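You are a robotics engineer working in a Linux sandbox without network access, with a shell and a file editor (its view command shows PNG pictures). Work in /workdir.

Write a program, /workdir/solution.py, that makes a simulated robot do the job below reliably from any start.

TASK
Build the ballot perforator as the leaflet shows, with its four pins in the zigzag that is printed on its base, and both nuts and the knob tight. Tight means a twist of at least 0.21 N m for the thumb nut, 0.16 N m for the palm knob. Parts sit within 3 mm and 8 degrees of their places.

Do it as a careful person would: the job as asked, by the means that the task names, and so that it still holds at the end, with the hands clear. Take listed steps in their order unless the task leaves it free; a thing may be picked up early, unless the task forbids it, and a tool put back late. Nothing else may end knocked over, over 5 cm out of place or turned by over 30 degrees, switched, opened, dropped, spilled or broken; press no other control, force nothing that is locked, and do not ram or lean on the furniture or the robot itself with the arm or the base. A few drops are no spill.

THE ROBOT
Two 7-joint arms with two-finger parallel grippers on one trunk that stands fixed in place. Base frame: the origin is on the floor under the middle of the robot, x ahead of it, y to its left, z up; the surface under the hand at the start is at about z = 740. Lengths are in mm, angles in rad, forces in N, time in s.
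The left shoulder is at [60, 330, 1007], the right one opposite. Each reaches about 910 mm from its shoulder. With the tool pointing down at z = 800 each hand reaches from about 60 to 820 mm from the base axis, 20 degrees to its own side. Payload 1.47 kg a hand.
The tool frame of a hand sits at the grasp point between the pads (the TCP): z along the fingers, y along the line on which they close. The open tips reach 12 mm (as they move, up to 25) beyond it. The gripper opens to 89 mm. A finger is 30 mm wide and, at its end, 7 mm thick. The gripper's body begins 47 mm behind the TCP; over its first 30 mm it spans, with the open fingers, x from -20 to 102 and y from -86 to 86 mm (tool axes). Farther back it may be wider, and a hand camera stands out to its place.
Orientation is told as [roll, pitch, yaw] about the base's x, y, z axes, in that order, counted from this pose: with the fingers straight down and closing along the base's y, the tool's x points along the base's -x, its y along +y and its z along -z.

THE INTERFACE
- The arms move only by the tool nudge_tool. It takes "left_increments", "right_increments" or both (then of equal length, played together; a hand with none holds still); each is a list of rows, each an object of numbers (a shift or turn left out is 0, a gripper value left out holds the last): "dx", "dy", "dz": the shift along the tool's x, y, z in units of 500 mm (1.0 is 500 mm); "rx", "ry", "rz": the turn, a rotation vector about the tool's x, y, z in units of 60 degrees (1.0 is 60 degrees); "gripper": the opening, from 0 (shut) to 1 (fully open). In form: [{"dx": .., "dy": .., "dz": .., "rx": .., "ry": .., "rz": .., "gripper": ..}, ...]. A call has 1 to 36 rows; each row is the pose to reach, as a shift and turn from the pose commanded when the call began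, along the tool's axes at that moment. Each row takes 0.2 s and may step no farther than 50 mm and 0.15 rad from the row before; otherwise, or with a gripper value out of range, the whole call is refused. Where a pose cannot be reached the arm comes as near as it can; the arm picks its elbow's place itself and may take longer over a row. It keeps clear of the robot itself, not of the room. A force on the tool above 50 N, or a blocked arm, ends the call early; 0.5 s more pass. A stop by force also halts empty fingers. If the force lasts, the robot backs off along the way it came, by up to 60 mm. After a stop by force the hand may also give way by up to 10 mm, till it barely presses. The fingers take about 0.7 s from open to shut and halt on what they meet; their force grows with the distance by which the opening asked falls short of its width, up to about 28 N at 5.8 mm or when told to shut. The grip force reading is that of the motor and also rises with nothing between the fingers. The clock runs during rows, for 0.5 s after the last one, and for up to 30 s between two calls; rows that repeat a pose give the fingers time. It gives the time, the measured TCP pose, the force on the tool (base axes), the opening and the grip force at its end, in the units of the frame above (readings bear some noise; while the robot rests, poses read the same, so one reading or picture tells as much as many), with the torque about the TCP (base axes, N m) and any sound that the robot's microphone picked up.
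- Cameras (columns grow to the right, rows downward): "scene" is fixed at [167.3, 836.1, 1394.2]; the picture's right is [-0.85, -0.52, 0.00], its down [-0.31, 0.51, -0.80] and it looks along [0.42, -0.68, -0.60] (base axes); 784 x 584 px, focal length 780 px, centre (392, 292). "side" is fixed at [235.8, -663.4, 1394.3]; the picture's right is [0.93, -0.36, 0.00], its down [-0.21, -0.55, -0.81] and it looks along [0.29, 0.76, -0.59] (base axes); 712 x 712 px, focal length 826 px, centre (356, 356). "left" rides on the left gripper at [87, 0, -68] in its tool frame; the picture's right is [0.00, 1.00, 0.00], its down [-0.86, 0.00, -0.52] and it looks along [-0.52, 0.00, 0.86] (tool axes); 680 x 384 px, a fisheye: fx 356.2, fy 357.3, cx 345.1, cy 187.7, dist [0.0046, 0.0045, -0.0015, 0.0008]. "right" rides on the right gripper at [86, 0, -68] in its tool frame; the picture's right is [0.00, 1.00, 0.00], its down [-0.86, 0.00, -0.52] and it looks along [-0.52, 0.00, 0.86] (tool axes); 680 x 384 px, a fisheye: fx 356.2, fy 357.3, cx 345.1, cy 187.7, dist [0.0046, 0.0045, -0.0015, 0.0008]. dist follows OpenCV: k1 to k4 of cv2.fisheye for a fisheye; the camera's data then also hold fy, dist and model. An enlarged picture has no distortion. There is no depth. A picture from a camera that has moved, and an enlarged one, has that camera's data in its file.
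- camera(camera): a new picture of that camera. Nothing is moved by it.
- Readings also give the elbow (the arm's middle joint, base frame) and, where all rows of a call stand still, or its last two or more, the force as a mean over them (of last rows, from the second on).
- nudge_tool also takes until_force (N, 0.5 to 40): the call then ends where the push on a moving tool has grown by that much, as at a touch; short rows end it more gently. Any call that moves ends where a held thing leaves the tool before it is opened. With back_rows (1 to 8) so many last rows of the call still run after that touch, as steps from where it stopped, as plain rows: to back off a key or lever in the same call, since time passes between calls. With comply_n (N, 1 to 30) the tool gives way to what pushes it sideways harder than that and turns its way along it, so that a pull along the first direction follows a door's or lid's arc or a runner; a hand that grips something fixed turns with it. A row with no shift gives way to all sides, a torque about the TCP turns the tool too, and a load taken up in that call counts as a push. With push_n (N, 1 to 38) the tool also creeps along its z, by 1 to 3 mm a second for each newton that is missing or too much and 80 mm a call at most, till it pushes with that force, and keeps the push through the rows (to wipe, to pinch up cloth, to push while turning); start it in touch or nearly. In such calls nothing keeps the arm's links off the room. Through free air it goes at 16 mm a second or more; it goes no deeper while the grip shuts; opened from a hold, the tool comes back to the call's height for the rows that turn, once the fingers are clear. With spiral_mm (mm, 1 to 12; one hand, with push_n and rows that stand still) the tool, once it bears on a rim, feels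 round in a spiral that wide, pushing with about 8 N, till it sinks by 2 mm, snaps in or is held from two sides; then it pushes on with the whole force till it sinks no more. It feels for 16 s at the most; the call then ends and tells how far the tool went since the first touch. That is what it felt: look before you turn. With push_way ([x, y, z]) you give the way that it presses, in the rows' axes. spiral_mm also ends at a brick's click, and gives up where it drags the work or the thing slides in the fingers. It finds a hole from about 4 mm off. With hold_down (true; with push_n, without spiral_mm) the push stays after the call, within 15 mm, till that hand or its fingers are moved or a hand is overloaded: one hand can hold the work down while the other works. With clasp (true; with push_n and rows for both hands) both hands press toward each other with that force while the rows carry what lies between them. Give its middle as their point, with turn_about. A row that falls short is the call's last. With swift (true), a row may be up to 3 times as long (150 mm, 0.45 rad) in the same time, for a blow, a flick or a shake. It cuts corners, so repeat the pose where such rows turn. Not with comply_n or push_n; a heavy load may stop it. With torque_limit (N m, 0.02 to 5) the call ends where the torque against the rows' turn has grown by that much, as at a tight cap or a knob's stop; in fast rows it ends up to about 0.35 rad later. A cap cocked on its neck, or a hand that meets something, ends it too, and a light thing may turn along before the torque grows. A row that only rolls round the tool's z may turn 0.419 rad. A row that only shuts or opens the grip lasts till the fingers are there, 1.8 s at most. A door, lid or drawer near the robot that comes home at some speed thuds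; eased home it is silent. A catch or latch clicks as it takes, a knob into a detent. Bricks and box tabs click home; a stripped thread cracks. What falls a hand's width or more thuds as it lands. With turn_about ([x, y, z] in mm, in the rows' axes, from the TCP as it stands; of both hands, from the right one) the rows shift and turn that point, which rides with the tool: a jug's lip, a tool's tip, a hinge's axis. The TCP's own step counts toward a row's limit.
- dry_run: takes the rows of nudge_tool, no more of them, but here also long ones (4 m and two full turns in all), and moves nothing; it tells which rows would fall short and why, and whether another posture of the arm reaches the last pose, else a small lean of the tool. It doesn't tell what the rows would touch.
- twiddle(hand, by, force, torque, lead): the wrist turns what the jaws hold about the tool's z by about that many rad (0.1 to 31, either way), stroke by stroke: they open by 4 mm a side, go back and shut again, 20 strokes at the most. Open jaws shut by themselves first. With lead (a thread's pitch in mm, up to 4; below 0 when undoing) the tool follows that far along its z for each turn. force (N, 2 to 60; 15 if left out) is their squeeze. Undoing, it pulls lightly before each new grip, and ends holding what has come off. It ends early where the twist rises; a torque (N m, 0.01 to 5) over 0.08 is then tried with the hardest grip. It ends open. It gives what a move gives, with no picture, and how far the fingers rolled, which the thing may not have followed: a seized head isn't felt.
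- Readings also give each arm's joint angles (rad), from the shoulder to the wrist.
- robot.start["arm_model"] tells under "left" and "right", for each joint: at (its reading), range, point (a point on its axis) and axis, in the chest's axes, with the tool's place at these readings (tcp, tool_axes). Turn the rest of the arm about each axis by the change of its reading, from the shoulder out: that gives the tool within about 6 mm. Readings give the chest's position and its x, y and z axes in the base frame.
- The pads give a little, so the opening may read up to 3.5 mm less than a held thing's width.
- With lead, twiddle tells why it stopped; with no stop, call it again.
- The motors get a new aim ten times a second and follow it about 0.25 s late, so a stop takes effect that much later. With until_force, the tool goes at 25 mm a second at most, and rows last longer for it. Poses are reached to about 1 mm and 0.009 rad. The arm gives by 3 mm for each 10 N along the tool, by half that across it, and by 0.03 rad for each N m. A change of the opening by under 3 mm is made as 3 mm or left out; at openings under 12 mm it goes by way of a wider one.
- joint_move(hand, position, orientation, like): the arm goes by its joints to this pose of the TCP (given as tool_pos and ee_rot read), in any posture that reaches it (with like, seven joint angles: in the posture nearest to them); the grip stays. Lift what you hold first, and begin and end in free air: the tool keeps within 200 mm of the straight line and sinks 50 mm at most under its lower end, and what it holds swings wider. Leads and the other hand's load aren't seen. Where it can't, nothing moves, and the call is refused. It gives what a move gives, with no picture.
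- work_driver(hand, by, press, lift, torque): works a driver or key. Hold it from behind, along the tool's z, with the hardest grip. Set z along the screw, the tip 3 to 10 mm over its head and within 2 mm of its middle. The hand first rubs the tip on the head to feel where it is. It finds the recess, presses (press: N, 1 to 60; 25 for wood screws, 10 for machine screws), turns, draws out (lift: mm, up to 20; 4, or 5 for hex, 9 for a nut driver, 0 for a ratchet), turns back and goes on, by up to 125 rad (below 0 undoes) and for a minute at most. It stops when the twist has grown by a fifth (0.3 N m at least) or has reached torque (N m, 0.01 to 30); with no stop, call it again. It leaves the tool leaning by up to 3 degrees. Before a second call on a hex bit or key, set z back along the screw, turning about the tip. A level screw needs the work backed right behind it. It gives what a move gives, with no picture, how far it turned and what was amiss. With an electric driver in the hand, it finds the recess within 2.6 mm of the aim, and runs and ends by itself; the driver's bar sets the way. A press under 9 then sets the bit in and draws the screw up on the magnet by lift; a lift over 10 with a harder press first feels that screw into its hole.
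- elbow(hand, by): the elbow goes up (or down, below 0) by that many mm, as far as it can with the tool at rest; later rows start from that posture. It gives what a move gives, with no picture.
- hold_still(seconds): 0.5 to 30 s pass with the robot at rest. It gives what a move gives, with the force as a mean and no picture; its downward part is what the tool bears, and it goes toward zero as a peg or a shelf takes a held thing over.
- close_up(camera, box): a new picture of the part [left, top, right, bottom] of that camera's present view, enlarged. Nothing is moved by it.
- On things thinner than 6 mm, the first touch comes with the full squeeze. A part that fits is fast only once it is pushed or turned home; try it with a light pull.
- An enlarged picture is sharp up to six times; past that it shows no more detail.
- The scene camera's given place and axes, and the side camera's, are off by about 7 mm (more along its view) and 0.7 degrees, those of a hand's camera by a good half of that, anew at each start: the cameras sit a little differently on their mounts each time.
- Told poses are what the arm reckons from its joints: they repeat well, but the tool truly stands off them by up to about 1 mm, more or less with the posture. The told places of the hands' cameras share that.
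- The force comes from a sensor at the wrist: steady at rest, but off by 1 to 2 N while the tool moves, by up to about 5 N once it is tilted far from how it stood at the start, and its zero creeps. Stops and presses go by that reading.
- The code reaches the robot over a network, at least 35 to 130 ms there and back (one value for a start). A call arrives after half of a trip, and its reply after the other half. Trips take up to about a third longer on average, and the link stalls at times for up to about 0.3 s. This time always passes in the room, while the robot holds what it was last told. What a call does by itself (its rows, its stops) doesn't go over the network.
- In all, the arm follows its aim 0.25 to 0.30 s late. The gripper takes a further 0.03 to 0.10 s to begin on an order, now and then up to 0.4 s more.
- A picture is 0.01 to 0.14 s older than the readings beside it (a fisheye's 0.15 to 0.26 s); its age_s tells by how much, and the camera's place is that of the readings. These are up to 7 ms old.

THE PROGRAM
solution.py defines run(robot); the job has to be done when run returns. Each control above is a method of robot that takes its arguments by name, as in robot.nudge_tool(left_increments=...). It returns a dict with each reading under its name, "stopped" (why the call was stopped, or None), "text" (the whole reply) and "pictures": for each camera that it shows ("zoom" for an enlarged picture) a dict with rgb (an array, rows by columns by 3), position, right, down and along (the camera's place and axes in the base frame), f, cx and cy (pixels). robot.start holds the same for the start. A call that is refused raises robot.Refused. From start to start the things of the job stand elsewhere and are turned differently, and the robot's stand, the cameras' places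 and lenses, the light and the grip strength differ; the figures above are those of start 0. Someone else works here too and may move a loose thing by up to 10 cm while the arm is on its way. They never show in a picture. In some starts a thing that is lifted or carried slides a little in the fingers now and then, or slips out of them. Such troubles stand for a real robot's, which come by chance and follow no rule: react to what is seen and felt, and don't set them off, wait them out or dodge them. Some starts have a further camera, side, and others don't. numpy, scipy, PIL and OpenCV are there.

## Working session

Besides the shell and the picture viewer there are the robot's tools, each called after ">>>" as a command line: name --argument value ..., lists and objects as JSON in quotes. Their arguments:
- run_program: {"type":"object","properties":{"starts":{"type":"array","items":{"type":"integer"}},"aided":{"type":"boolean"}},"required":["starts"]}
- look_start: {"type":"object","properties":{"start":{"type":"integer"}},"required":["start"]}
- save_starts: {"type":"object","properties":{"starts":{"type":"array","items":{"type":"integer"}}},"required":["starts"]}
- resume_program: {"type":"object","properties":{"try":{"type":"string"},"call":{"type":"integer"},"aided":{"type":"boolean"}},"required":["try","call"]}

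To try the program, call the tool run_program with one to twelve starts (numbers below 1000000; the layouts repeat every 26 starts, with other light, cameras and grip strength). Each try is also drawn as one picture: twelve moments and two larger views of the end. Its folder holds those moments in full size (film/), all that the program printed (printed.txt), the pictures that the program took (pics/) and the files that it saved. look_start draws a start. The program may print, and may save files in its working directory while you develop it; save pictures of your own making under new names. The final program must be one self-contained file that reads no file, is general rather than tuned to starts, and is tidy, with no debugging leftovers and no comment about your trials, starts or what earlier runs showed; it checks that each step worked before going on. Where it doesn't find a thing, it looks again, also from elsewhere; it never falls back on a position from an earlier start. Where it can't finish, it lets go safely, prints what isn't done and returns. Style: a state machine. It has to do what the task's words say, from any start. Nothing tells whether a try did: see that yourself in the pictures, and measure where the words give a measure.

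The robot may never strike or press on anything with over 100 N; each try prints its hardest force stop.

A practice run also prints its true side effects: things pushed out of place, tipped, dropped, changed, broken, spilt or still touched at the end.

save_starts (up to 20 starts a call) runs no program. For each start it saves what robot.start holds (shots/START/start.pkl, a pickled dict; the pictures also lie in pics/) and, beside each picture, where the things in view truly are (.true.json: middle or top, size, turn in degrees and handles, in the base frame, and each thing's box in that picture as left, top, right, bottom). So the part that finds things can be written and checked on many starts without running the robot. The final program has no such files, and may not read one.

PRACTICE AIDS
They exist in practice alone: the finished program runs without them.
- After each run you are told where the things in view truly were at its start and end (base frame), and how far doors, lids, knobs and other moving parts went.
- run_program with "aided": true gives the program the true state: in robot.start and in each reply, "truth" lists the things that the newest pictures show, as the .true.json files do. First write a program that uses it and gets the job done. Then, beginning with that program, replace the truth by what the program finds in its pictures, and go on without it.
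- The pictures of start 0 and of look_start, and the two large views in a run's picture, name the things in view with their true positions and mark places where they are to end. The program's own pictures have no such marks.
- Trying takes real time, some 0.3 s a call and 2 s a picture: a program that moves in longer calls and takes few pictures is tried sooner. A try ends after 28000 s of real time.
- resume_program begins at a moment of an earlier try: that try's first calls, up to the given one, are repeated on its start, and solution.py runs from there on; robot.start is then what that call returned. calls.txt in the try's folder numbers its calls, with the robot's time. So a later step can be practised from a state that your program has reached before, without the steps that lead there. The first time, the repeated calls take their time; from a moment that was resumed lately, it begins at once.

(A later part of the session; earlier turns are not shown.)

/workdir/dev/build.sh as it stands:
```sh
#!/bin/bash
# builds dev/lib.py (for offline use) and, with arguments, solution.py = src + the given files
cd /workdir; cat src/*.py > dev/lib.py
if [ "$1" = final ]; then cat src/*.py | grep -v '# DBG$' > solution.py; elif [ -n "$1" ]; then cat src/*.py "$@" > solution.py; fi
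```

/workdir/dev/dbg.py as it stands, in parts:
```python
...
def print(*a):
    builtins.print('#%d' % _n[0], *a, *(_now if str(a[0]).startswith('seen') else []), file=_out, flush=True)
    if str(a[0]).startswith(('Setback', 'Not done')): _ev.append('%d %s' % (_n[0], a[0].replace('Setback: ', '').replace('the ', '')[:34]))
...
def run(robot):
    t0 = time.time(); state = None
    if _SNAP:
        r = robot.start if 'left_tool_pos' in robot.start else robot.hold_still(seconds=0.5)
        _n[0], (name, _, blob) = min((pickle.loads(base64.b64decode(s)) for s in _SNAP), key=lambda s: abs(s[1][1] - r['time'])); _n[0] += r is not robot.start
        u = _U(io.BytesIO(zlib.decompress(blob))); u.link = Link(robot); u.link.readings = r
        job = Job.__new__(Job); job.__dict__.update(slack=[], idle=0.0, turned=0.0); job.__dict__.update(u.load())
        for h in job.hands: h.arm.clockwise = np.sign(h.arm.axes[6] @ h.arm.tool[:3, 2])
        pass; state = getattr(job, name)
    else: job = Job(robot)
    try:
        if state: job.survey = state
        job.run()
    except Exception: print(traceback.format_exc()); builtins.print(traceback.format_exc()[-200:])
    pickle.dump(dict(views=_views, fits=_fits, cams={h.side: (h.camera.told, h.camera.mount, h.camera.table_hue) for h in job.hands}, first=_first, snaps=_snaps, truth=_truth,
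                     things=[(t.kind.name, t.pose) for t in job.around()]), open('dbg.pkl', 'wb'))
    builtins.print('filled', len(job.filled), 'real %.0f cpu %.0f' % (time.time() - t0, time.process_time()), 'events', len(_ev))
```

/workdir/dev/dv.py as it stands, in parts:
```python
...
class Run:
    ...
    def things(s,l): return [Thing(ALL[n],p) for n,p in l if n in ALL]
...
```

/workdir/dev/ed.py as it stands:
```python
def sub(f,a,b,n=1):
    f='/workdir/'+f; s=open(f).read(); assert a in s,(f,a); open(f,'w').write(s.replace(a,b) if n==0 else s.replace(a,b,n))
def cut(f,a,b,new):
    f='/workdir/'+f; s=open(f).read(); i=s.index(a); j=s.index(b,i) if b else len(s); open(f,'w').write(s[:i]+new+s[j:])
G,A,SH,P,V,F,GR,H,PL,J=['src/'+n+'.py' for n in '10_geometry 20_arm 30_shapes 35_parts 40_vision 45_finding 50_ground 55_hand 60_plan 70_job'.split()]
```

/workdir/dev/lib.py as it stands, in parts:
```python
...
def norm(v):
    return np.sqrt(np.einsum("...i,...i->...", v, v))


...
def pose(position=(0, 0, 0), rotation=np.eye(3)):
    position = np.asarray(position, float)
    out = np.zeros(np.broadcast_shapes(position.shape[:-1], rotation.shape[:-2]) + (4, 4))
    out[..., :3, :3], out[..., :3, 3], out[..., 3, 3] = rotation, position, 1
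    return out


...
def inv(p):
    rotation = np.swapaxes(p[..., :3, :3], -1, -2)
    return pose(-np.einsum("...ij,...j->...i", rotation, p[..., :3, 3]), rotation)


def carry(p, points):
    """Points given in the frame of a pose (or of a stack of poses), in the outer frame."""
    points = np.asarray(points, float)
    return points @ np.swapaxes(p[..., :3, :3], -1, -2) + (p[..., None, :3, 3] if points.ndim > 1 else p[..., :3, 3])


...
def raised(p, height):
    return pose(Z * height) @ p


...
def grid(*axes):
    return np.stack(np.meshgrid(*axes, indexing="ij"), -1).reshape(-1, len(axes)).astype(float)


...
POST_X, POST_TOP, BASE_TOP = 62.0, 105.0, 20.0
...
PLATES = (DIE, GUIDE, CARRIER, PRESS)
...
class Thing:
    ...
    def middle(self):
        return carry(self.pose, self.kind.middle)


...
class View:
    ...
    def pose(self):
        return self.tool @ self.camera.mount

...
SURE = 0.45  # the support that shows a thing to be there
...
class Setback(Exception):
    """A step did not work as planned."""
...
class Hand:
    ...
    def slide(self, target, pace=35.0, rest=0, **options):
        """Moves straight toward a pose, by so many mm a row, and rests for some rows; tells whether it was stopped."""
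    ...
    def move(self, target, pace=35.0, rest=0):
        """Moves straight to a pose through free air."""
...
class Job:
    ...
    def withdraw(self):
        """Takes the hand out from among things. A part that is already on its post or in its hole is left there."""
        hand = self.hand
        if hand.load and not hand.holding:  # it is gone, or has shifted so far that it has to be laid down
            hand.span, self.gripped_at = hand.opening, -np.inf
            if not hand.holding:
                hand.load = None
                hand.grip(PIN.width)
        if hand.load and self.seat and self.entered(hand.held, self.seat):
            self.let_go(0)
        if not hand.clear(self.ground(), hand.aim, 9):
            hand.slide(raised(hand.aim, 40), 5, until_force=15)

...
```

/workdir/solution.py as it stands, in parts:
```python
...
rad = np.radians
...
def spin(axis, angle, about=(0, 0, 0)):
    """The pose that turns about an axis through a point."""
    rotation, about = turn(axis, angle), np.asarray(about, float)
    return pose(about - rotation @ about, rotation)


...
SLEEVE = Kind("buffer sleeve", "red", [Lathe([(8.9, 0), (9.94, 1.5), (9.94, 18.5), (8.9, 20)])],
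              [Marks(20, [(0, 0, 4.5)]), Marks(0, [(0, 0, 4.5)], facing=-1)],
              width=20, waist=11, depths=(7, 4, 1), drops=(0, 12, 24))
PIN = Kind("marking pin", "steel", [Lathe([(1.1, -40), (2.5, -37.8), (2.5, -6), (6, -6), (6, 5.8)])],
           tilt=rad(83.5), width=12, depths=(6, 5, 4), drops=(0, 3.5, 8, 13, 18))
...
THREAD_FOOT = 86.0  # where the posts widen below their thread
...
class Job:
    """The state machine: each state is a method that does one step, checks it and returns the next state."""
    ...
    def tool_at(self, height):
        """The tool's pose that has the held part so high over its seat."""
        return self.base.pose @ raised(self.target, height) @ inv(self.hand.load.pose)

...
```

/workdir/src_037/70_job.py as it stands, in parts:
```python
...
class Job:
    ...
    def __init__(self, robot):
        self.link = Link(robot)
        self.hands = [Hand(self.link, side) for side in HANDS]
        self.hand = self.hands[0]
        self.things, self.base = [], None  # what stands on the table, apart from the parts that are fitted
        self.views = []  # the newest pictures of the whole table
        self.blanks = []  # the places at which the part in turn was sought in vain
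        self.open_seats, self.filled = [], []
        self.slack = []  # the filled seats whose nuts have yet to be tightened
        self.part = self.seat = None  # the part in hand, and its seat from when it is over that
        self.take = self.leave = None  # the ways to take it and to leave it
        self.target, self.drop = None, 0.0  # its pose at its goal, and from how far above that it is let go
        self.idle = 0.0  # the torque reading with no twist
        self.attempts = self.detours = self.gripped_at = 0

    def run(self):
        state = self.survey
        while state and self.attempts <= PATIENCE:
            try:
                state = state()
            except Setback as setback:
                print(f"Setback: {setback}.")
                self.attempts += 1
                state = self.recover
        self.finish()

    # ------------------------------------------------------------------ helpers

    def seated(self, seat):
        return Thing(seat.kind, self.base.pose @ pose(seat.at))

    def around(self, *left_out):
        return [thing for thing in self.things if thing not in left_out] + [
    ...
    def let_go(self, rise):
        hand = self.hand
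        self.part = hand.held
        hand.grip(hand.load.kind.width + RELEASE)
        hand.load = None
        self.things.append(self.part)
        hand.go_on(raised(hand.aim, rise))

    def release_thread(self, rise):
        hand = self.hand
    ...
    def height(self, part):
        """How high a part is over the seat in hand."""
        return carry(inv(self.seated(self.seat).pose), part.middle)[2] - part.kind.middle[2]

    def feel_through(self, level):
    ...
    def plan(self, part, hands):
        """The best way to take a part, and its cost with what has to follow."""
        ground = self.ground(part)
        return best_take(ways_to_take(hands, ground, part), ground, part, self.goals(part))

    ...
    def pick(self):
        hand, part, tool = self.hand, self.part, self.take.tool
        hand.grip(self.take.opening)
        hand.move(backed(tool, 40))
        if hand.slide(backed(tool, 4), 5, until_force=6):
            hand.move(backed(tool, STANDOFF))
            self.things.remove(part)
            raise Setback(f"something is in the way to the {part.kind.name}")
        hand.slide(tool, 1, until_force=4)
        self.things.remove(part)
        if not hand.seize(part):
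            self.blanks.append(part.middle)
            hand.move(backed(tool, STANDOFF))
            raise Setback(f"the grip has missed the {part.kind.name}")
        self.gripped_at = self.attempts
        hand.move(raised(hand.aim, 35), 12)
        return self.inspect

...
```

```bash
cd /workdir && sed -E 's/ +/ /g; s/until_force/uf/' runs/041_start30008/log.txt | sed -n '/TAKE/,$p' | grep -v POSTURE | cut -c1-110; echo; grep -h "probed" runs/0{26,27,28,30,32,34,36,37}_*/log.txt | grep plate | sed -E 's/^#[0-9]+ //' | python -c "
import sys,re,collections,numpy as np
C=collections.defaultdict(list)
for l in sys.stdin:
    m=re.match(r'probed (\w+) plate ([\d.]+) \[([^\]]*)\] \[([^\]]*)\]',l)
    if m: C[m[1],m[2]].append(np.linalg.norm([float(x) for x in m[3].split()]).round(1))
for k,v in C.items(): print(k,sorted(collections.Counter(map(float,v)).items()))
"; grep -c "plate does not go in" runs/0{26,27,28,30,32,34,36,37}_*/log.txt | grep -v ":0"
```

```text
#12 TAKE right 0.0990549490284186 [ 0. 0. 23.26] -0.08802870007302732
#12 approach
#13 r nudge 1 p 433.4 176.3 881.2 F 0.2 -0.3 0.5 w 64.0 0.0
#14 r nudge 2 p 434.0 175.6 920.9 F 0.2 -0.1 -0.5 w 64.0 0.1
#15 r joint p 429.9 173.6 918.3 F 0.3 -0.2 0.2 q 1.014 0.531 -0.07 1.473 -0.042 1.091 0.997 w 64.0 0.0
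#16 r nudge 1 p 429.0 173.7 898.5 F -0.1 -0.5 0.3 w 64.0 0.1
#17 fit guide plate q 0.87 [-0.02 0.03 -0.06] [ 0.12 0.03 -0.01]
#18 r nudge 1 p 431.0 174.2 883.8 F 0.3 -0.2 0.6 w 64.0 0.0
#19 r nudge 8 {'uf': 6} p 434.6 174.0 847.2 F 0.4 -0.2 0.4 w 64.0 0.0
#20 r nudge 4 {'uf': 4} p 434.7 173.5 844.1 F 0.4 -0.4 0.7 w 64.0 0.0
#21 r nudge 1 p 434.7 173.6 844.1 F 0.5 -0.3 0.6 w 52.0 20.1
#22 r nudge 4 p 434.5 173.8 846.5 F 0.4 -0.3 -1.1 w 52.0 19.8
#23 r nudge 4 p 434.6 173.6 849.4 F 0.0 -0.5 -1.3 w 52.0 20.5
#24 r nudge 4 p 434.7 173.6 851.9 F 0.2 -0.3 -1.2 w 52.0 20.7
#25 r nudge 4 p 434.6 173.3 855.4 F 0.0 -0.4 -1.4 w 52.0 19.8
#26 r nudge 4 p 434.5 173.4 858.4 F 0.3 -0.2 -1.2 w 52.0 19.6
#27 r nudge 4 p 434.7 173.7 861.0 F 0.0 -0.8 -1.5 w 52.0 20.4
#28 r nudge 4 p 434.5 173.9 864.0 F 0.1 -0.3 -1.2 w 52.0 19.6
#29 r nudge 4 p 434.6 173.7 868.4 F 0.3 -0.2 -1.4 w 52.0 20.0
#30 r nudge 4 p 434.7 173.3 870.4 F 0.3 -0.2 -1.2 w 52.0 20.0
#31 r nudge 4 p 434.8 173.7 873.4 F 0.3 -0.5 -1.1 w 52.0 19.9
#32 r nudge 4 p 435.2 173.8 877.0 F 0.3 -0.2 -1.3 w 52.0 20.3
#33 r nudge 4 p 435.0 173.8 879.9 F 0.3 -0.3 -1.3 w 52.0 19.8
#34 r nudge 4 p 435.1 173.8 882.4 F 0.2 -0.3 -1.3 w 52.0 19.9
#35 r nudge 4 p 435.1 173.7 886.2 F 0.4 -0.2 -1.1 w 52.0 19.8
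#36 r nudge 4 p 435.2 173.6 889.0 F 0.4 -0.2 -1.1 w 52.0 20.3
#36 inspect
#37 fit guide plate q 0.87 [ 0.12 -0.07 0.01] [-0.11 -0.28 -0.09]
#37 align
#38 r nudge 3 p 433.8 73.0 899.8 F 0.5 -0.4 -1.1 w 52.0 19.8
#39 fit base q 0.77 [-0.1 0.09 -0.31] [-0.03 0.05 -0.01]
#40 r nudge 3 p 436.3 174.2 883.4 F 0.2 -0.4 -1.2 w 52.0 19.9
#41 fit guide plate q 0.86 [ 0.01 -0.07 -0.02] [-0.11 0.01 -0.08]
#41 insert
#42 r nudge 8 {'uf': 6} p 436.4 173.5 870.3 F 0.3 -0.3 -1.0 w 52.0 19.5
#43 r nudge 7 p 436.9 173.8 865.4 F 0.2 -0.4 -1.1 w 52.0 19.5
#43 probed guide plate 76.0 [0. 0.] [0. 0. 0.]
#44 r nudge 8 {'uf': 6} p 437.1 174.0 852.4 F 0.2 -0.4 -1.1 w 52.0 20.0
#45 r nudge 7 p 436.9 174.0 849.5 F -0.9 -1.9 3.6 w 52.0 20.0
#46 r nudge 4 p 436.8 174.0 849.5 F 1.2 -0.1 3.2 w 52.0 20.5
#47 r nudge 4 p 436.8 174.0 849.5 F 1.2 -0.2 3.3 w 52.0 19.5
#48 r nudge 4 p 436.5 172.6 847.1 F 0.2 -0.2 -1.3 w 52.0 20.2
#48 probed guide plate 58.0 [0.25 0.76] [-0.25 0.76 -0. ]
#49 r nudge 14 {'uf': 5} p 436.7 172.8 794.0 F 0.3 -0.2 -1.2 w 52.0 19.5
#50 r nudge 2 {'uf': 4} p 436.7 172.6 792.3 F 0.3 -0.2 -1.3 w 52.0 19.7
#51 r nudge 1 p 436.8 172.7 792.5 F 0.3 -0.2 0.5 w 60.8 0.1
#52 r nudge 4 p 436.1 172.4 898.5 F 0.5 -0.3 0.2 w 60.8 0.1
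#52 verify
#53 fit guide plate q 0.85 [-0.71 0.52 -0.34] [-0.05 -0.2 -0.11]
#53 VERIFY guide plate 0.85 [-0.71 0.52 -0.29]
#53 done
#53 Fitted: guide plate.
#53 choose
#53 finish
#53 empty_hand
#54 r nudge 1 p 436.2 172.3 918.2 F 0.6 -0.3 0.2 w 60.8 0.2
#55 r joint p 527.7 -288.5 1044.1 F 0.5 -0.2 0.6 q 0.222 -0.038 -0.12 1.862 -0.028 1.312 0.133 w 60.8 0.1
#56 r joint p 271.4 -529.8 1060.5 F 0.5 -0.3 0.4 q -0.618 -0.654 -0.099 2.342 -0.061 1.447 -0.691 w 60.8 0.0
#56 The perforator is built, with both nuts and the knob tight.

('die', '84.0') [(0.0, 62), (0.8, 1)]
('die', '66.0') [(0.0, 38), (0.8, 16), (1.5, 6), (2.2, 2)]
('guide', '76.0') [(0.0, 62)]
('guide', '58.0') [(0.0, 34), (0.8, 12), (1.5, 10), (2.2, 5)]
('pin', '46.0') [(0.0, 60), (2.2, 2)]
('pin', '28.0') [(0.0, 42), (0.8, 10), (1.5, 8), (2.2, 1)]
('press', '26.0') [(0.0, 58), (0.8, 1), (2.2, 1)]
('press', '8.0') [(0.0, 22), (0.8, 15), (1.5, 15), (2.2, 6)]
runs/032_start11020/log.txt:1
runs/034_start20021/log.txt:9
runs/036_start21021/log.txt:2
```

```bash
cd /workdir && cat > dev/t_v.py <<'E'
from dv import *
import collections,re
S=collections.defaultdict(list)
for d in sorted(glob.glob('/workdir/runs/03[02467]_start*')):
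    try: r=Run(d.split('/')[-1])
    except Exception: continue
    log=open(d+'/log.txt').read()
    for m in re.finditer(r'#(\d+) VERIFY (\w+ plate) ([\d.]+) \[([^\]]*)\]',log):
        n=int(m[1]); F=[f for f in r.fits if f['n']==n and f['kind']==m[2]]
        if not F: continue
        f=max(F,key=lambda f:f['q']); z=float(m[4].split()[2])
        if f['q']>SURE+.1 and abs(z)<5: S[m[2]].append((z,62*abs(f['pose'][2,0]),f['q'],n,d[-14:]))
for k,L in S.items():
    a=np.array([l[:3] for l in L]); print(k,len(a),'z',np.percentile(a[:,0],[0,50,95,100]).round(1),'tilt',np.percentile(a[:,1],[50,95,100]).round(1),'sum',np.sort(a[:,0]+a[:,1])[-5:].round(1))
E
cd dev && python t_v.py; cd ..; for f in runs/0{26,27,28,30,32,34,36,37}_*/log.txt; do grep -B3 "press_home" $f | grep VERIFY | sed -E "s/ +/ /g; s|^|${f:5:14} |"; done | cut -c1-80 | head -40
```

```text
die plate 39 z [-1.4 -0.4  0.7  1. ] tilt [0.1 0.4 0.4] sum [0.4 0.5 0.8 0.8 1.1]
guide plate 39 z [-0.7 -0.2  1.   1.7] tilt [0.2 0.5 0.5] sum [0.7 0.9 1.  1.9 1.9]
pin plate 37 z [-1.1 -0.2  0.4  0.7] tilt [0.2 0.5 0.7] sum [0.6 0.6 0.9 1.  1.1]
press plate 36 z [-1.6 -0.7 -0.2 -0. ] tilt [0.1 0.5 0.6] sum [-0.1 -0.   0.1  0.1  0.3]
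028_start51/lo #169 VERIFY guide plate 0.79 [-0.28 -0.63 57.75]
030_start6065/ #405 VERIFY marking pin 0.79 [-2.51 1.84 3.14]
034_start20024 #642 VERIFY press plate 0.59 [-0. 0.17 6.33]
034_start20032 #573 VERIFY press plate 0.58 [-0.33 -1.68 25.09]
034_start20032 #586 VERIFY press plate 0.58 [-0.58 -0.17 26.99]
034_start20032 #599 VERIFY press plate 0.57 [ 0.15 0.76 25.02]
034_start20032 #612 VERIFY press plate 0.55 [ 0.17 -0.42 21.45]
034_start20032 #625 VERIFY press plate 0.56 [ 0.26 0.39 23.61]
034_start20032 #638 VERIFY press plate 0.53 [ 0.27 1.9 23.26]
034_start20032 #651 VERIFY press plate 0.57 [-0.05 0.84 22.4 ]
034_start20032 #665 VERIFY press plate 0.56 [ 0.66 1.4 22.69]
034_start20032 #678 VERIFY press plate 0.56 [ 0.61 0.91 23.18]
034_start20032 #691 VERIFY press plate 0.58 [ 0.93 0.74 22.61]
034_start20032 #704 VERIFY press plate 0.55 [ 0.27 1.17 25.61]
034_start20032 #717 VERIFY press plate 0.58 [-0.29 1.61 25.14]
036_start21019 #366 VERIFY marking pin 0.73 [-1.17 1.38 5.14]
```

```bash
cd /workdir/dev && cat > tmp.py <<'E'
from ed import *
sub(J,'''        self.idle = 0.0  # the torque reading with no twist
''','''        self.idle = 0.0  # the torque reading with no twist
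        self.pressed = False  # whether it has been pressed on since it was last gripped
''')
sub(J,'''        """How high a part is over the seat in hand."""
        return carry(inv(self.seated(self.seat).pose), part.middle)[2] - part.kind.middle[2]
''','''        """How high a part is over the seat in hand; a plate at its higher end."""
        ends = part.kind.middle + grid((-POST_X, POST_X) if part.kind in PLATES else [0], [0], [0])
        return carry(inv(self.seated(self.seat).pose) @ part.pose, ends)[:, 2].max() - part.kind.middle[2]
''')
sub(J,'''        self.gripped_at = self.attempts
        hand.move(raised(hand.aim, 35), 12)
''','''        self.gripped_at, self.pressed = self.attempts, False
        if self.seat and hand.slide(raised(hand.aim, self.seat.lead_in - self.height(part)), 3, until_force=10):
            raise Setback(f"the {part.kind.name} does not come out")
        hand.move(raised(hand.aim, 35), 12)
''')
sub(J,'''        self.things.append(self.part)
        return self.press_home
''','''        self.things.append(self.part)
        self.pressed = not self.pressed
        return self.press_home if self.pressed else self.take_off
''')
sub(J,'''        self.attempts += 1
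        return self.check_seat

    # ------------------------------------------------------------------ states: screwing
''','''        self.attempts += 1
        return self.check_seat

    def take_off(self):
        """Goes for a stuck part that pressing has not freed, to fit it afresh."""
        self.take, _ = self.plan(self.part, self.hands)
        return self.approach if self.take else self.press_home

    # ------------------------------------------------------------------ states: screwing
''')
E
python tmp.py && cat > x3.py <<'E'
def experiment(self):
    self.hand = self.hands[1]
    return self.check_seat
E
cd .. && dev/build.sh dev/dbg.py dev/at_state.py dev/x3.py && python -c "import solution" && grep -n "self.height(" src/70_job.py | grep -v DBG | cut -c1-150
```

```text
260:            if hand.force[2] - free < 1.2 and self.height(hand.held) < level - 1.8:
411:        if self.seat and hand.slide(raised(hand.aim, self.seat.lead_in - self.height(part)), 3, until_force=10):
482:        if quality > SURE + 0.1 and self.height(part) < 2.5:
504:        if self.height(self.part) < 2.5:
519:        if self.hand.slide(raised(way.tool, -4 - self.height(part)), 2, until_force=4):
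567:        to_seat = max(self.height(part) - 0.5, 0.02) * 2 * np.pi / THREAD_PITCH
601:        bound = self.height(hand.held) > 3.5
```

```bash
cd /workdir/dev && cat > tmp.py <<'E'
from ed import *
sub(J,'''        """How high a part is over the seat in hand; a plate at its higher end."""
        ends = part.kind.middle + grid((-POST_X, POST_X) if part.kind in PLATES else [0], [0], [0])
        return carry(inv(self.seated(self.seat).pose) @ part.pose, ends)[:, 2].max() - part.kind.middle[2]
''','''        """How high a part is over the seat in hand."""
        return carry(inv(self.seated(self.seat).pose), part.middle)[2] - part.kind.middle[2]

    def is_home(self, part):
        """Whether a part is down in the seat in hand; a plate with both its ends."""
        return self.height(part) + POST_X * abs(part.pose[2, 0]) * (part.kind in PLATES) < 2.5
''')
sub(J,"if quality > SURE + 0.1 and self.height(part) < 2.5:","if quality > SURE + 0.1 and self.is_home(part):")
sub(J,"if self.height(self.part) < 2.5:","if self.is_home(self.part):")
E
python tmp.py && sed -i 's/slack=\[\], idle=0.0, turned=0.0/slack=[], idle=0.0, pressed=False/' dbg.py && cd .. && dev/build.sh dev/dbg.py dev/at_state.py dev/x3.py && python -c "import solution"
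```

```text
(no output)
```

>>> resume_program --try "038_start30008" --call 138

```text
start 30008: the program ran to its end; ended at 352 s after 59 calls; force stops 0; side effects: none; picture: runs/042_start30008/film.png
truly, at the start (base frame, mm): perforator base middle [436.0, 173.0, 792.0], turned 178.0 degrees; die plate middle [593.0, 524.0, 754.0], turned -120.0 degrees; guide plate middle [811.0, 547.0, 745.0], turned 150.0 degrees; pin plate middle [494.0, -104.0, 744.0], turned 92.0 degrees; press plate middle [670.0, 61.0, 760.0], turned -45.0 degrees; marking pin middle [665.0, 380.0, 745.0], turned 139.0 degrees; marking pin middle [400.0, 342.0, 745.0], turned 143.0 degrees; marking pin middle [562.0, 341.0, 745.0], turned 179.0 degrees; marking pin middle [602.0, 345.0, 745.0], turned -171.0 degrees; buffer sleeve middle [743.0, 362.0, 750.0], turned -114.0 degrees; buffer sleeve middle [725.0, 427.0, 750.0], turned 98.0 degrees; thumb nut middle [777.0, 19.0, 747.0], turned -161.0 degrees; thumb nut middle [743.0, -166.0, 747.0], turned -94.0 degrees; palm knob middle [802.0, -45.0, 756.0], turned -97.0 degrees; plate rest middle [625.0, 3.0, 746.0], turned -62.0 degrees
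truly, at the end (base frame, mm): perforator base middle [436.0, 173.0, 792.0], turned 178.0 degrees; die plate middle [436.0, 173.0, 764.0], turned 178.0 degrees; guide plate middle [437.0, 174.0, 773.0], turned -2.0 degrees; pin plate middle [494.0, -104.0, 744.0], turned 92.0 degrees; press plate middle [670.0, 61.0, 760.0], turned -45.0 degrees; marking pin middle [665.0, 380.0, 745.0], turned 139.0 degrees; marking pin middle [400.0, 342.0, 745.0], turned 143.0 degrees; marking pin middle [562.0, 341.0, 745.0], turned 179.0 degrees; marking pin middle [602.0, 345.0, 745.0], turned -171.0 degrees; buffer sleeve middle [743.0, 362.0, 750.0], turned -114.0 degrees; buffer sleeve middle [725.0, 427.0, 750.0], turned 98.0 degrees; thumb nut middle [777.0, 19.0, 747.0], turned -161.0 degrees; thumb nut middle [743.0, -166.0, 747.0], turned -94.0 degrees; palm knob middle [802.0, -45.0, 756.0], turned -97.0 degrees
filled 2 real 127 cpu 11 events 0
```

```bash
cd /workdir && cat > dev/chaos2.py <<'E'


# ---- dev only: exercises press_home / take_off
_rng = np.random.default_rng(); _tried = set(); _fake = {}
_ft = Job.feel_through
def _ft2(self, level):
    seat = self.seat
    if seat.kind in PLATES and level == THREAD_FOOT - seat.at[2] and seat not in _tried:
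        _tried.add(seat); end = _rng.choice([-1, 1])
        self.target = spin(Z, rad(0.7) * _rng.choice([-1, 1]), end * POST_X * X) @ self.target
        print('CHAOS no probing', seat.kind.name)
        self.hand.slide(self.tool_at(level + 2), 3)
        return True
    return _ft(self, level)
Job.feel_through = _ft2
_ih = Job.is_home
def _ih2(self, part):
    home = _ih(self, part)
    if part.kind in (PIN, SLEEVE) and home and _fake.get(part.kind, 0) < 3:
        _fake[part.kind] = _fake.get(part.kind, 0) + 1
        return False
    return home
Job.is_home = _ih2
E
dev/build.sh dev/dbg.py dev/chaos2.py && python -c "import solution; print('ok')" && rm -rf src_043 && cp -r src src_043
```

```text
ok
```

>>> run_program --starts '[30008,23001,23004,23008,23015,23016,23019,23021]' --aided true

```text
start 30008: the program ran to its end; ended at 1945 s after 1071 calls; force stops 0; side effects: none; picture: runs/043_start30008/film.png
truly, at the start (base frame, mm): perforator base middle [436.0, 173.0, 792.0], turned 178.0 degrees; die plate middle [593.0, 524.0, 754.0], turned -120.0 degrees; guide plate middle [811.0, 547.0, 745.0], turned 150.0 degrees; pin plate middle [494.0, -104.0, 744.0], turned 92.0 degrees; press plate middle [670.0, 61.0, 760.0], turned -45.0 degrees; marking pin middle [665.0, 380.0, 745.0], turned 139.0 degrees; marking pin middle [400.0, 342.0, 745.0], turned 143.0 degrees; marking pin middle [562.0, 341.0, 745.0], turned 179.0 degrees; marking pin middle [602.0, 345.0, 745.0], turned -171.0 degrees; buffer sleeve middle [743.0, 362.0, 750.0], turned -114.0 degrees; buffer sleeve middle [725.0, 427.0, 750.0], turned 98.0 degrees; thumb nut middle [777.0, 19.0, 747.0], turned -161.0 degrees; thumb nut middle [743.0,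 -166.0, 747.0], turned -94.0 degrees; palm knob middle [802.0, -45.0, 756.0], turned -97.0 degrees; plate rest middle [625.0, 3.0, 746.0], turned -62.0 degrees
truly, at the end (base frame, mm): perforator base middle [436.0, 173.0, 792.0], turned 178.0 degrees; die plate middle [436.0, 173.0, 764.0], turned 178.0 degrees; guide plate middle [436.0, 173.0, 773.0], turned -1.0 degrees; pin plate middle [436.0, 173.0, 802.0], turned 178.0 degrees; press plate middle [436.0, 174.0, 828.0], turned -2.0 degrees; marking pin middle [404.0, 188.0, 795.0], turned -18.0 degrees; marking pin middle [425.0, 160.0, 795.0], turned 161.0 degrees; marking pin middle [448.0, 187.0, 795.0], turned -179.0 degrees; marking pin middle [469.0, 159.0, 795.0], turned 179.0 degrees; buffer sleeve middle [374.0, 175.0, 788.0], turned -101.0 degrees; buffer sleeve middle [498.0, 171.0, 788.0], turned 67.0 degrees; thumb nut middle [498.0, 171.0, 834.0], turned 144.0 degrees; thumb nut middle [374.0, 175.0, 835.0], turned -52.0 degrees; palm knob middle [436.0, 173.0, 844.0], turned 96.0 degrees
filled 13 real 3445 cpu 136 events 1

start 23001: the program ran to its end; ended at 1840 s after 961 calls; force stops 0; side effects: none; picture: runs/043_start23001/film.png
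truly, at the start (base frame, mm): perforator base middle [595.0, 140.0, 792.0], turned -90.0 degrees; die plate middle [468.0, 449.0, 744.0], turned -100.0 degrees; guide plate middle [662.0, 341.0, 757.0], turned -99.0 degrees; pin plate middle [501.0, -50.0, 753.0], turned 54.0 degrees; press plate middle [689.0, -221.0, 757.0], turned 107.0 degrees; marking pin middle [624.0, 470.0, 745.0], turned -170.0 degrees; marking pin middle [507.0, 74.0, 745.0], turned -63.0 degrees; marking pin middle [784.0, -208.0, 745.0], turned 12.0 degrees; marking pin middle [672.0, 60.0, 745.0], turned 159.0 degrees; buffer sleeve middle [481.0, 161.0, 750.0], turned 43.0 degrees; buffer sleeve middle [683.0, 220.0, 750.0], turned -156.0 degrees; thumb nut middle [779.0, -97.0, 747.0], turned -15.0 degrees; thumb nut middle [352.0, -93.0, 747.0], turned -32.0 degrees; palm knob middle [885.0, -210.0, 756.0], turned -87.0 degrees; plate rest middle [588.0, -91.0, 746.0], turned -92.0 degrees; plate rest middle [618.0, 348.0, 746.0], turned -99.0 degrees
truly, at the end (base frame, mm): perforator base middle [595.0, 140.0, 792.0], turned -90.0 degrees; die plate middle [595.0, 140.0, 764.0], turned -90.0 degrees; guide plate middle [595.0, 140.0, 773.0], turned -90.0 degrees; pin plate middle [595.0, 139.0, 802.0], turned 90.0 degrees; press plate middle [595.0, 140.0, 828.0], turned 90.0 degrees; marking pin middle [581.0, 150.0, 795.0], turned -14.0 degrees; marking pin middle [609.0, 129.0, 795.0], turned 90.0 degrees; marking pin middle [608.0, 173.0, 795.0], turned 75.0 degrees; marking pin middle [581.0, 106.0, 795.0], turned 75.0 degrees; buffer sleeve middle [596.0, 78.0, 788.0], turned 46.0 degrees; buffer sleeve middle [595.0, 202.0, 788.0], turned -155.0 degrees; thumb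 nut middle [595.0, 202.0, 834.0], turned 42.0 degrees; thumb nut middle [595.0, 78.0, 835.0], turned -172.0 degrees; palm knob middle [595.0, 141.0, 844.0], turned -132.0 degrees
filled 13 real 2891 cpu 169 events 2

start 23004: the program ran to its end; ended at 1686 s after 919 calls; force stops 0; side effects: none; picture: runs/043_start23004/film.png
truly, at the start (base frame, mm): perforator base middle [503.0, 155.0, 792.0], turned 170.0 degrees; die plate middle [526.0, 407.0, 756.0], turned -96.0 degrees; guide plate middle [635.0, 445.0, 754.0], turned 57.0 degrees; pin plate middle [446.0, 26.0, 752.0], turned -162.0 degrees; press plate middle [507.0, -150.0, 758.0], turned 128.0 degrees; marking pin middle [636.0, 204.0, 745.0], turned 21.0 degrees; marking pin middle [772.0, 424.0, 745.0], turned -3.0 degrees; marking pin middle [828.0, -185.0, 745.0], turned -83.0 degrees; marking pin middle [587.0, 273.0, 745.0], turned -78.0 degrees; buffer sleeve middle [464.0, 259.0, 750.0], turned 89.0 degrees; buffer sleeve middle [729.0, 354.0, 750.0], turned -66.0 degrees; thumb nut middle [639.0, 114.0, 747.0], turned 168.0 degrees; thumb nut middle [727.0, -216.0, 747.0], turned 39.0 degrees; palm knob middle [748.0, -3.0, 756.0], turned 55.0 degrees; plate rest middle [540.0, -42.0, 746.0], turned -107.0 degrees; plate rest middle [576.0, 380.0, 746.0], turned -99.0 degrees
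truly, at the end (base frame, mm): perforator base middle [503.0, 155.0, 792.0], turned 170.0 degrees; die plate middle [504.0, 155.0, 764.0], turned 169.0 degrees; guide plate middle [504.0, 155.0, 773.0], turned -10.0 degrees; pin plate middle [503.0, 155.0, 802.0], turned 170.0 degrees; press plate middle [504.0, 155.0, 828.0], turned 170.0 degrees; marking pin middle [490.0, 143.0, 795.0], turned 168.0 degrees; marking pin middle [473.0, 175.0, 795.0], turned -22.0 degrees; marking pin middle [533.0, 136.0, 795.0], turned 173.0 degrees; marking pin middle [516.0, 167.0, 795.0], turned -32.0 degrees; buffer sleeve middle [442.0, 166.0, 788.0], turned 60.0 degrees; buffer sleeve middle [564.0, 144.0, 788.0], turned -91.0 degrees; thumb nut middle [564.0, 144.0, 835.0], turned 56.0 degrees; thumb nut middle [442.0, 166.0, 834.0], turned 35.0 degrees; palm knob middle [503.0, 155.0, 844.0], turned 15.0 degrees
filled 13 real 2707 cpu 170 events 2

start 23008: the program ran to its end; ended at 1846 s after 939 calls; force stops 0; side effects: none; picture: runs/043_start23008/film.png
truly, at the start (base frame, mm): perforator base middle [645.0, 240.0, 792.0], turned -90.0 degrees; die plate middle [630.0, 528.0, 755.0], turned -90.0 degrees; guide plate middle [830.0, 571.0, 745.0], turned -139.0 degrees; pin plate middle [433.0, 207.0, 744.0], turned -98.0 degrees; press plate middle [608.0, -12.0, 762.0], turned -86.0 degrees; marking pin middle [462.0, 328.0, 745.0], turned -27.0 degrees; marking pin middle [747.0, 129.0, 745.0], turned -118.0 degrees; marking pin middle [768.0, -87.0, 745.0], turned -178.0 degrees; marking pin middle [536.0, 342.0, 745.0], turned 5.0 degrees; buffer sleeve middle [719.0, 225.0, 750.0], turned -96.0 degrees; buffer sleeve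 middle [520.0, 397.0, 750.0], turned 2.0 degrees; thumb nut middle [801.0, 116.0, 747.0], turned 92.0 degrees; thumb nut middle [661.0, -196.0, 747.0], turned 136.0 degrees; palm knob middle [781.0, -159.0, 756.0], turned -172.0 degrees; plate rest middle [656.0, -23.0, 746.0], turned -84.0 degrees
truly, at the end (base frame, mm): perforator base middle [645.0, 240.0, 792.0], turned -90.0 degrees; die plate middle [645.0, 239.0, 764.0], turned -90.0 degrees; guide plate middle [645.0, 240.0, 773.0], turned -90.0 degrees; pin plate middle [645.0, 240.0, 802.0], turned -90.0 degrees; press plate middle [644.0, 240.0, 828.0], turned -90.0 degrees; marking pin middle [631.0, 251.0, 795.0], turned -15.0 degrees; marking pin middle [631.0, 207.0, 795.0], turned 102.0 degrees; marking pin middle [659.0, 273.0, 795.0], turned 124.0 degrees; marking pin middle [659.0, 229.0, 795.0], turned 62.0 degrees; buffer sleeve middle [645.0, 178.0, 788.0], turned -97.0 degrees; buffer sleeve middle [645.0, 301.0, 788.0], turned -13.0 degrees; thumb nut middle [645.0, 302.0, 834.0], turned 120.0 degrees; thumb nut middle [645.0, 178.0, 835.0], turned 177.0 degrees; palm knob middle [644.0, 240.0, 844.0], turned 53.0 degrees
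filled 13 real 2743 cpu 167 events 2

start 23015: the program ran to its end; ended at 1966 s after 1046 calls; force stops 0; side effects: none; picture: runs/043_start23015/film.png
truly, at the start (base frame, mm): perforator base middle [548.0, 261.0, 792.0], turned 170.0 degrees; die plate middle [524.0, 476.0, 756.0], turned -94.0 degrees; guide plate middle [631.0, 474.0, 757.0], turned 97.0 degrees; pin plate middle [470.0, 6.0, 752.0], turned 45.0 degrees; press plate middle [704.0, -134.0, 758.0], turned 134.0 degrees; marking pin middle [797.0, 39.0, 745.0], turned 83.0 degrees; marking pin middle [400.0, 239.0, 745.0], turned 100.0 degrees; marking pin middle [718.0, -13.0, 745.0], turned -37.0 degrees; marking pin middle [603.0, -178.0, 745.0], turned 169.0 degrees; buffer sleeve middle [336.0, 327.0, 750.0], turned -82.0 degrees; buffer sleeve middle [782.0, 235.0, 750.0], turned 113.0 degrees; thumb nut middle [440.0, 161.0, 747.0], turned 66.0 degrees; thumb nut middle [796.0, -12.0, 747.0], turned 19.0 degrees; palm knob middle [667.0, 103.0, 756.0], turned -96.0 degrees; plate rest middle [583.0, -40.0, 746.0], turned -88.0 degrees; plate rest middle [569.0, 474.0, 746.0], turned -94.0 degrees
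truly, at the end (base frame, mm): perforator base middle [548.0, 261.0, 792.0], turned 170.0 degrees; die plate middle [548.0, 260.0, 764.0], turned 170.0 degrees; guide plate middle [548.0, 261.0, 773.0], turned -9.0 degrees; pin plate middle [548.0, 261.0, 802.0], turned 171.0 degrees; press plate middle [548.0, 261.0, 828.0], turned -10.0 degrees; marking pin middle [518.0, 280.0, 795.0], turned -70.0 degrees; marking pin middle [535.0, 249.0, 795.0], turned 178.0 degrees; marking pin middle [579.0, 242.0, 795.0], turned -176.0 degrees; marking pin middle [561.0, 273.0, 795.0], turned 150.0 degrees; buffer sleeve middle [609.0, 250.0, 788.0], turned -151.0 degrees; buffer sleeve middle [487.0, 271.0, 788.0], turned 100.0 degrees; thumb nut middle [609.0, 250.0, 835.0], turned -57.0 degrees; thumb nut middle [487.0, 271.0, 834.0], turned 56.0 degrees; palm knob middle [548.0, 261.0, 844.0], turned 59.0 degrees; plate rest middle [569.0, 473.0, 746.0], turned -93.0 degrees
filled 13 real 3124 cpu 225 events 5

start 23016: the program ran to its end; ended at 1612 s after 850 calls; force stops 0; side effects: none; picture: runs/043_start23016/film.png
truly, at the start (base frame, mm): perforator base middle [419.0, 132.0, 792.0], turned -15.0 degrees; die plate middle [476.0, 472.0, 751.0], turned -45.0 degrees; guide plate middle [668.0, 327.0, 754.0], turned -121.0 degrees; pin plate middle [422.0, -151.0, 744.0], turned -31.0 degrees; press plate middle [617.0, -87.0, 759.0], turned 100.0 degrees; marking pin middle [622.0, 83.0, 745.0], turned 172.0 degrees; marking pin middle [682.0, -227.0, 745.0], turned 116.0 degrees; marking pin middle [794.0, 470.0, 745.0], turned -123.0 degrees; marking pin middle [666.0, 140.0, 745.0], turned 7.0 degrees; buffer sleeve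 middle [569.0, 123.0, 750.0], turned 179.0 degrees; buffer sleeve middle [459.0, 241.0, 750.0], turned -3.0 degrees; thumb nut middle [830.0, -224.0, 747.0], turned -94.0 degrees; thumb nut middle [582.0, 212.0, 747.0], turned -58.0 degrees; palm knob middle [706.0, -42.0, 756.0], turned 23.0 degrees; plate rest middle [560.0, -92.0, 746.0], turned -117.0 degrees; plate rest middle [595.0, 375.0, 746.0], turned -90.0 degrees
truly, at the end (base frame, mm): perforator base middle [419.0, 132.0, 792.0], turned -15.0 degrees; die plate middle [419.0, 132.0, 764.0], turned 165.0 degrees; guide plate middle [419.0, 132.0, 773.0], turned 165.0 degrees; pin plate middle [419.0, 132.0, 802.0], turned -15.0 degrees; press plate middle [419.0, 132.0, 828.0], turned 165.0 degrees; marking pin middle [404.0, 121.0, 795.0], turned 157.0 degrees; marking pin middle [391.0, 154.0, 795.0], turned 18.0 degrees; marking pin middle [447.0, 110.0, 795.0], turned 168.0 degrees; marking pin middle [433.0, 142.0, 795.0], turned 163.0 degrees; buffer sleeve middle [479.0, 116.0, 788.0], turned 179.0 degrees; buffer sleeve middle [359.0, 148.0, 788.0], turned -3.0 degrees; thumb nut middle [359.0, 147.0, 834.0], turned 156.0 degrees; thumb nut middle [479.0, 116.0, 836.0], turned 128.0 degrees; palm knob middle [419.0, 132.0, 844.0], turned 112.0 degrees
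filled 13 real 2617 cpu 137 events 2

start 23019: the program ran to its end; ended at 1848 s after 965 calls; force stops 0; side effects: none; picture: runs/043_start23019/film.png
truly, at the start (base frame, mm): perforator base middle [483.0, 111.0, 792.0], turned -144.0 degrees; die plate middle [595.0, 524.0, 744.0], turned 158.0 degrees; guide plate middle [597.0, 318.0, 755.0], turned 103.0 degrees; pin plate middle [475.0, -87.0, 751.0], turned 151.0 degrees; press plate middle [706.0, -54.0, 759.0], turned -176.0 degrees; marking pin middle [615.0, 57.0, 745.0], turned 96.0 degrees; marking pin middle [634.0, 179.0, 745.0], turned -172.0 degrees; marking pin middle [671.0, 168.0, 745.0], turned -8.0 degrees; marking pin middle [722.0, 3.0, 745.0], turned 86.0 degrees; buffer sleeve middle [695.0, 348.0, 750.0], turned -11.0 degrees; buffer sleeve middle [683.0, 290.0, 750.0], turned -33.0 degrees; thumb nut middle [560.0, -259.0, 747.0], turned -163.0 degrees; thumb nut middle [764.0, -151.0, 747.0], turned 37.0 degrees; palm knob middle [772.0, -248.0, 756.0], turned -174.0 degrees; plate rest middle [588.0, -89.0, 746.0], turned -103.0 degrees; plate rest middle [534.0, 362.0, 746.0], turned -75.0 degrees
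truly, at the end (base frame, mm): perforator base middle [483.0, 111.0, 792.0], turned -144.0 degrees; die plate middle [483.0, 112.0, 764.0], turned 36.0 degrees; guide plate middle [483.0, 111.0, 773.0], turned 36.0 degrees; pin plate middle [483.0, 112.0, 802.0], turned -144.0 degrees; press plate middle [483.0, 111.0, 828.0], turned -144.0 degrees; marking pin middle [483.0, 94.0, 795.0], turned -159.0 degrees; marking pin middle [484.0, 130.0, 795.0], turned 10.0 degrees; marking pin middle [449.0, 103.0, 795.0], turned 160.0 degrees; marking pin middle [518.0, 120.0, 795.0], turned -153.0 degrees; buffer sleeve middle [434.0, 75.0, 788.0], turned -51.0 degrees; buffer sleeve middle [533.0, 148.0, 788.0], turned -34.0 degrees; thumb nut middle [433.0, 75.0, 835.0], turned 170.0 degrees; thumb nut middle [533.0, 148.0, 834.0], turned 175.0 degrees; palm knob middle [483.0, 111.0, 844.0], turned -3.0 degrees; plate rest middle [534.0, 362.0, 746.0], turned -75.0 degrees
filled 13 real 2813 cpu 191 events 3

start 23021: the program ran to its end; ended at 1764 s after 916 calls; force stops 0; side effects: none; picture: runs/043_start23021/film.png
truly, at the start (base frame, mm): perforator base middle [495.0, 205.0, 792.0], turned -85.0 degrees; die plate middle [610.0, 568.0, 756.0], turned 46.0 degrees; guide plate middle [535.0, 408.0, 752.0], turned -14.0 degrees; pin plate middle [725.0, -214.0, 744.0], turned -16.0 degrees; press plate middle [461.0, 6.0, 750.0], turned -12.0 degrees; marking pin middle [653.0, 96.0, 745.0], turned 66.0 degrees; marking pin middle [603.0, 250.0, 745.0], turned -2.0 degrees; marking pin middle [591.0, 131.0, 745.0], turned 27.0 degrees; marking pin middle [755.0, 465.0, 745.0], turned 121.0 degrees; buffer sleeve middle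 [668.0, 212.0, 750.0], turned 62.0 degrees; buffer sleeve middle [749.0, 406.0, 750.0], turned 15.0 degrees; thumb nut middle [703.0, -13.0, 747.0], turned 59.0 degrees; thumb nut middle [811.0, -58.0, 747.0], turned -29.0 degrees; palm knob middle [779.0, 46.0, 756.0], turned -68.0 degrees; plate rest middle [592.0, 497.0, 746.0], turned -127.0 degrees; pin block middle [730.0, 240.0, 755.0], turned -90.0 degrees
truly, at the end (base frame, mm): perforator base middle [495.0, 205.0, 792.0], turned -85.0 degrees; die plate middle [495.0, 204.0, 764.0], turned 95.0 degrees; guide plate middle [495.0, 205.0, 773.0], turned 95.0 degrees; pin plate middle [496.0, 205.0, 802.0], turned 95.0 degrees; press plate middle [495.0, 205.0, 828.0], turned 95.0 degrees; marking pin middle [484.0, 171.0, 795.0], turned 135.0 degrees; marking pin middle [511.0, 196.0, 795.0], turned -82.0 degrees; marking pin middle [507.0, 240.0, 795.0], turned -41.0 degrees; marking pin middle [481.0, 215.0, 795.0], turned -4.0 degrees; buffer sleeve middle [501.0, 143.0, 788.0], turned 37.0 degrees; buffer sleeve middle [490.0, 267.0, 788.0], turned 64.0 degrees; thumb nut middle [501.0, 143.0, 835.0], turned -68.0 degrees; thumb nut middle [490.0, 266.0, 834.0], turned -111.0 degrees; palm knob middle [495.0, 205.0, 844.0], turned 97.0 degrees
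filled 13 real 2897 cpu 175 events 3
```

```bash
cd /workdir; for d in runs/043_*; do echo "== $d"; awk '/VERIFY/{v=$3" "$4" "$NF} /press_home|take_off/{printf "%s %s(%s); ",$1,$2,v} /Setback|TOUCH|Traceback/{sub(/Setback: the /,""); printf "%s; ",substr($0,1,60)}' $d/log.txt; echo; grep "TIGHT" $d/log.txt | awk '{m=0; for(i=3;i<=NF-2;i++) if($i>m)m=$i; printf "peak %.2f h %s; ",m,$NF}'; echo; done
```

```text
== runs/043_start23001
#140 press_home(buffer sleeve -0.16]); #140 buffer sleeve has stuck out of reach.; #152 take_off(buffer sleeve 0.06]); #265 press_home(marking pin -0.61]); #277 take_off(marking pin -0.72]); #338 grip has missed the marking pin.; #609 press_home(press plate 7.42]); 
peak 0.38 h -3.5; peak 0.36 h 0.2; peak 0.36 h -2.1; peak 0.64 h -0.7; 
== runs/043_start23004
#88 press_home(die plate ]); #160 press_home(buffer sleeve ]); #160 buffer sleeve has stuck out of reach.; #166 take_off(buffer sleeve -0.22]); #199 grip has missed the buffer sleeve.; #365 press_home(marking pin -0.18]); #377 take_off(marking pin 0.05]); #565 press_home(press plate ]); 
peak 0.40 h -1.5; peak 0.28 h -0.4; peak 0.30 h -1.2; peak 0.53 h 0.3; 
== runs/043_start23008
#111 press_home(guide plate 52.63]); #134 buffer sleeve is not where it was.; #220 press_home(buffer sleeve -0.64]); #220 buffer sleeve has stuck out of reach.; #232 take_off(buffer sleeve -0.22]); #310 press_home(pin plate 27.64]); #358 press_home(marking pin ]); #370 take_off(marking pin -0.46]); #570 press_home(press plate 7.51]); 
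peak 0.32 h -2.0; peak 0.33 h -0.1; peak 0.34 h -3.7; peak 0.58 h 1.3; 
== runs/043_start23015
#64 die plate has slipped.; #123 die plate has slipped.; #232 press_home(guide plate 57.66]); #261 buffer sleeve has slipped.; #355 press_home(buffer sleeve -0.16]); #355 buffer sleeve has stuck out of reach.; #367 take_off(buffer sleeve ]); #489 press_home(marking pin -0.49]); #501 take_off(marking pin ]); #614 marking pin has slipped.; 
peak 0.38 h -1.2; peak 0.28 h -0.9; peak 0.29 h -1.3; peak 0.52 h 1.1; 
== runs/043_start23016
#117 press_home(guide plate ]); #135 take_off(guide plate 52.48]); #145 guide plate does not come out.; #160 press_home(guide plate 42.15]); #209 press_home(buffer sleeve -0.31]); #209 buffer sleeve has stuck out of reach.; #215 take_off(buffer sleeve -0.34]); #302 press_home(pin plate 21.57]); #353 press_home(marking pin -0.61]); #365 take_off(marking pin -0.35]); #527 press_home(press plate 7.12]); 
peak 0.34 h -3.4; peak 0.29 h 0.3; peak 0.30 h -3.5; peak 0.41 h -0.7; 
== runs/043_start23019
#88 press_home(die plate 59.86]); #160 press_home(buffer sleeve -0.12]); #160 buffer sleeve has stuck out of reach.; #166 take_off(buffer sleeve -0.22]); #245 press_home(pin plate 27.13]); #295 press_home(marking pin -0.33]); #307 take_off(marking pin 0.02]); #478 press plate has slipped.; #563 press_home(press plate 6.54]); #656 thumb nut has slipped.; 
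peak 0.29 h -0.7; peak 0.33 h -0.4; peak 0.33 h -1.8; peak 0.50 h -0.0; 
== runs/043_start23021
#74 die plate has slipped.; #127 press_home(guide plate ]); #176 press_home(buffer sleeve -0.62]); #176 buffer sleeve has stuck out of reach.; #182 take_off(buffer sleeve -0.46]); #255 pin plate has slipped.; #368 press_home(marking pin -0.24]); #380 take_off(marking pin -0.05]); #551 press_home(press plate ]); 
peak 0.35 h -1.6; peak 0.29 h 0.4; peak 0.37 h -0.5; peak 0.48 h 1.2; 
== runs/043_start30008
#87 press_home(die plate 65.92]); #145 press_home(guide plate ]); #198 press_home(buffer sleeve -0.15]); #198 buffer sleeve has stuck out of reach.; #211 take_off(buffer sleeve -0.56]); #295 press_home(pin plate 28.06]); #345 press_home(marking pin -0.49]); #357 take_off(marking pin -0.72]); #518 press_home(press plate 7.64]); 
peak 0.29 h -1.7; peak 0.25 h -0.7; peak 0.32 h -3.7; peak 0.42 h -0.5; 
```

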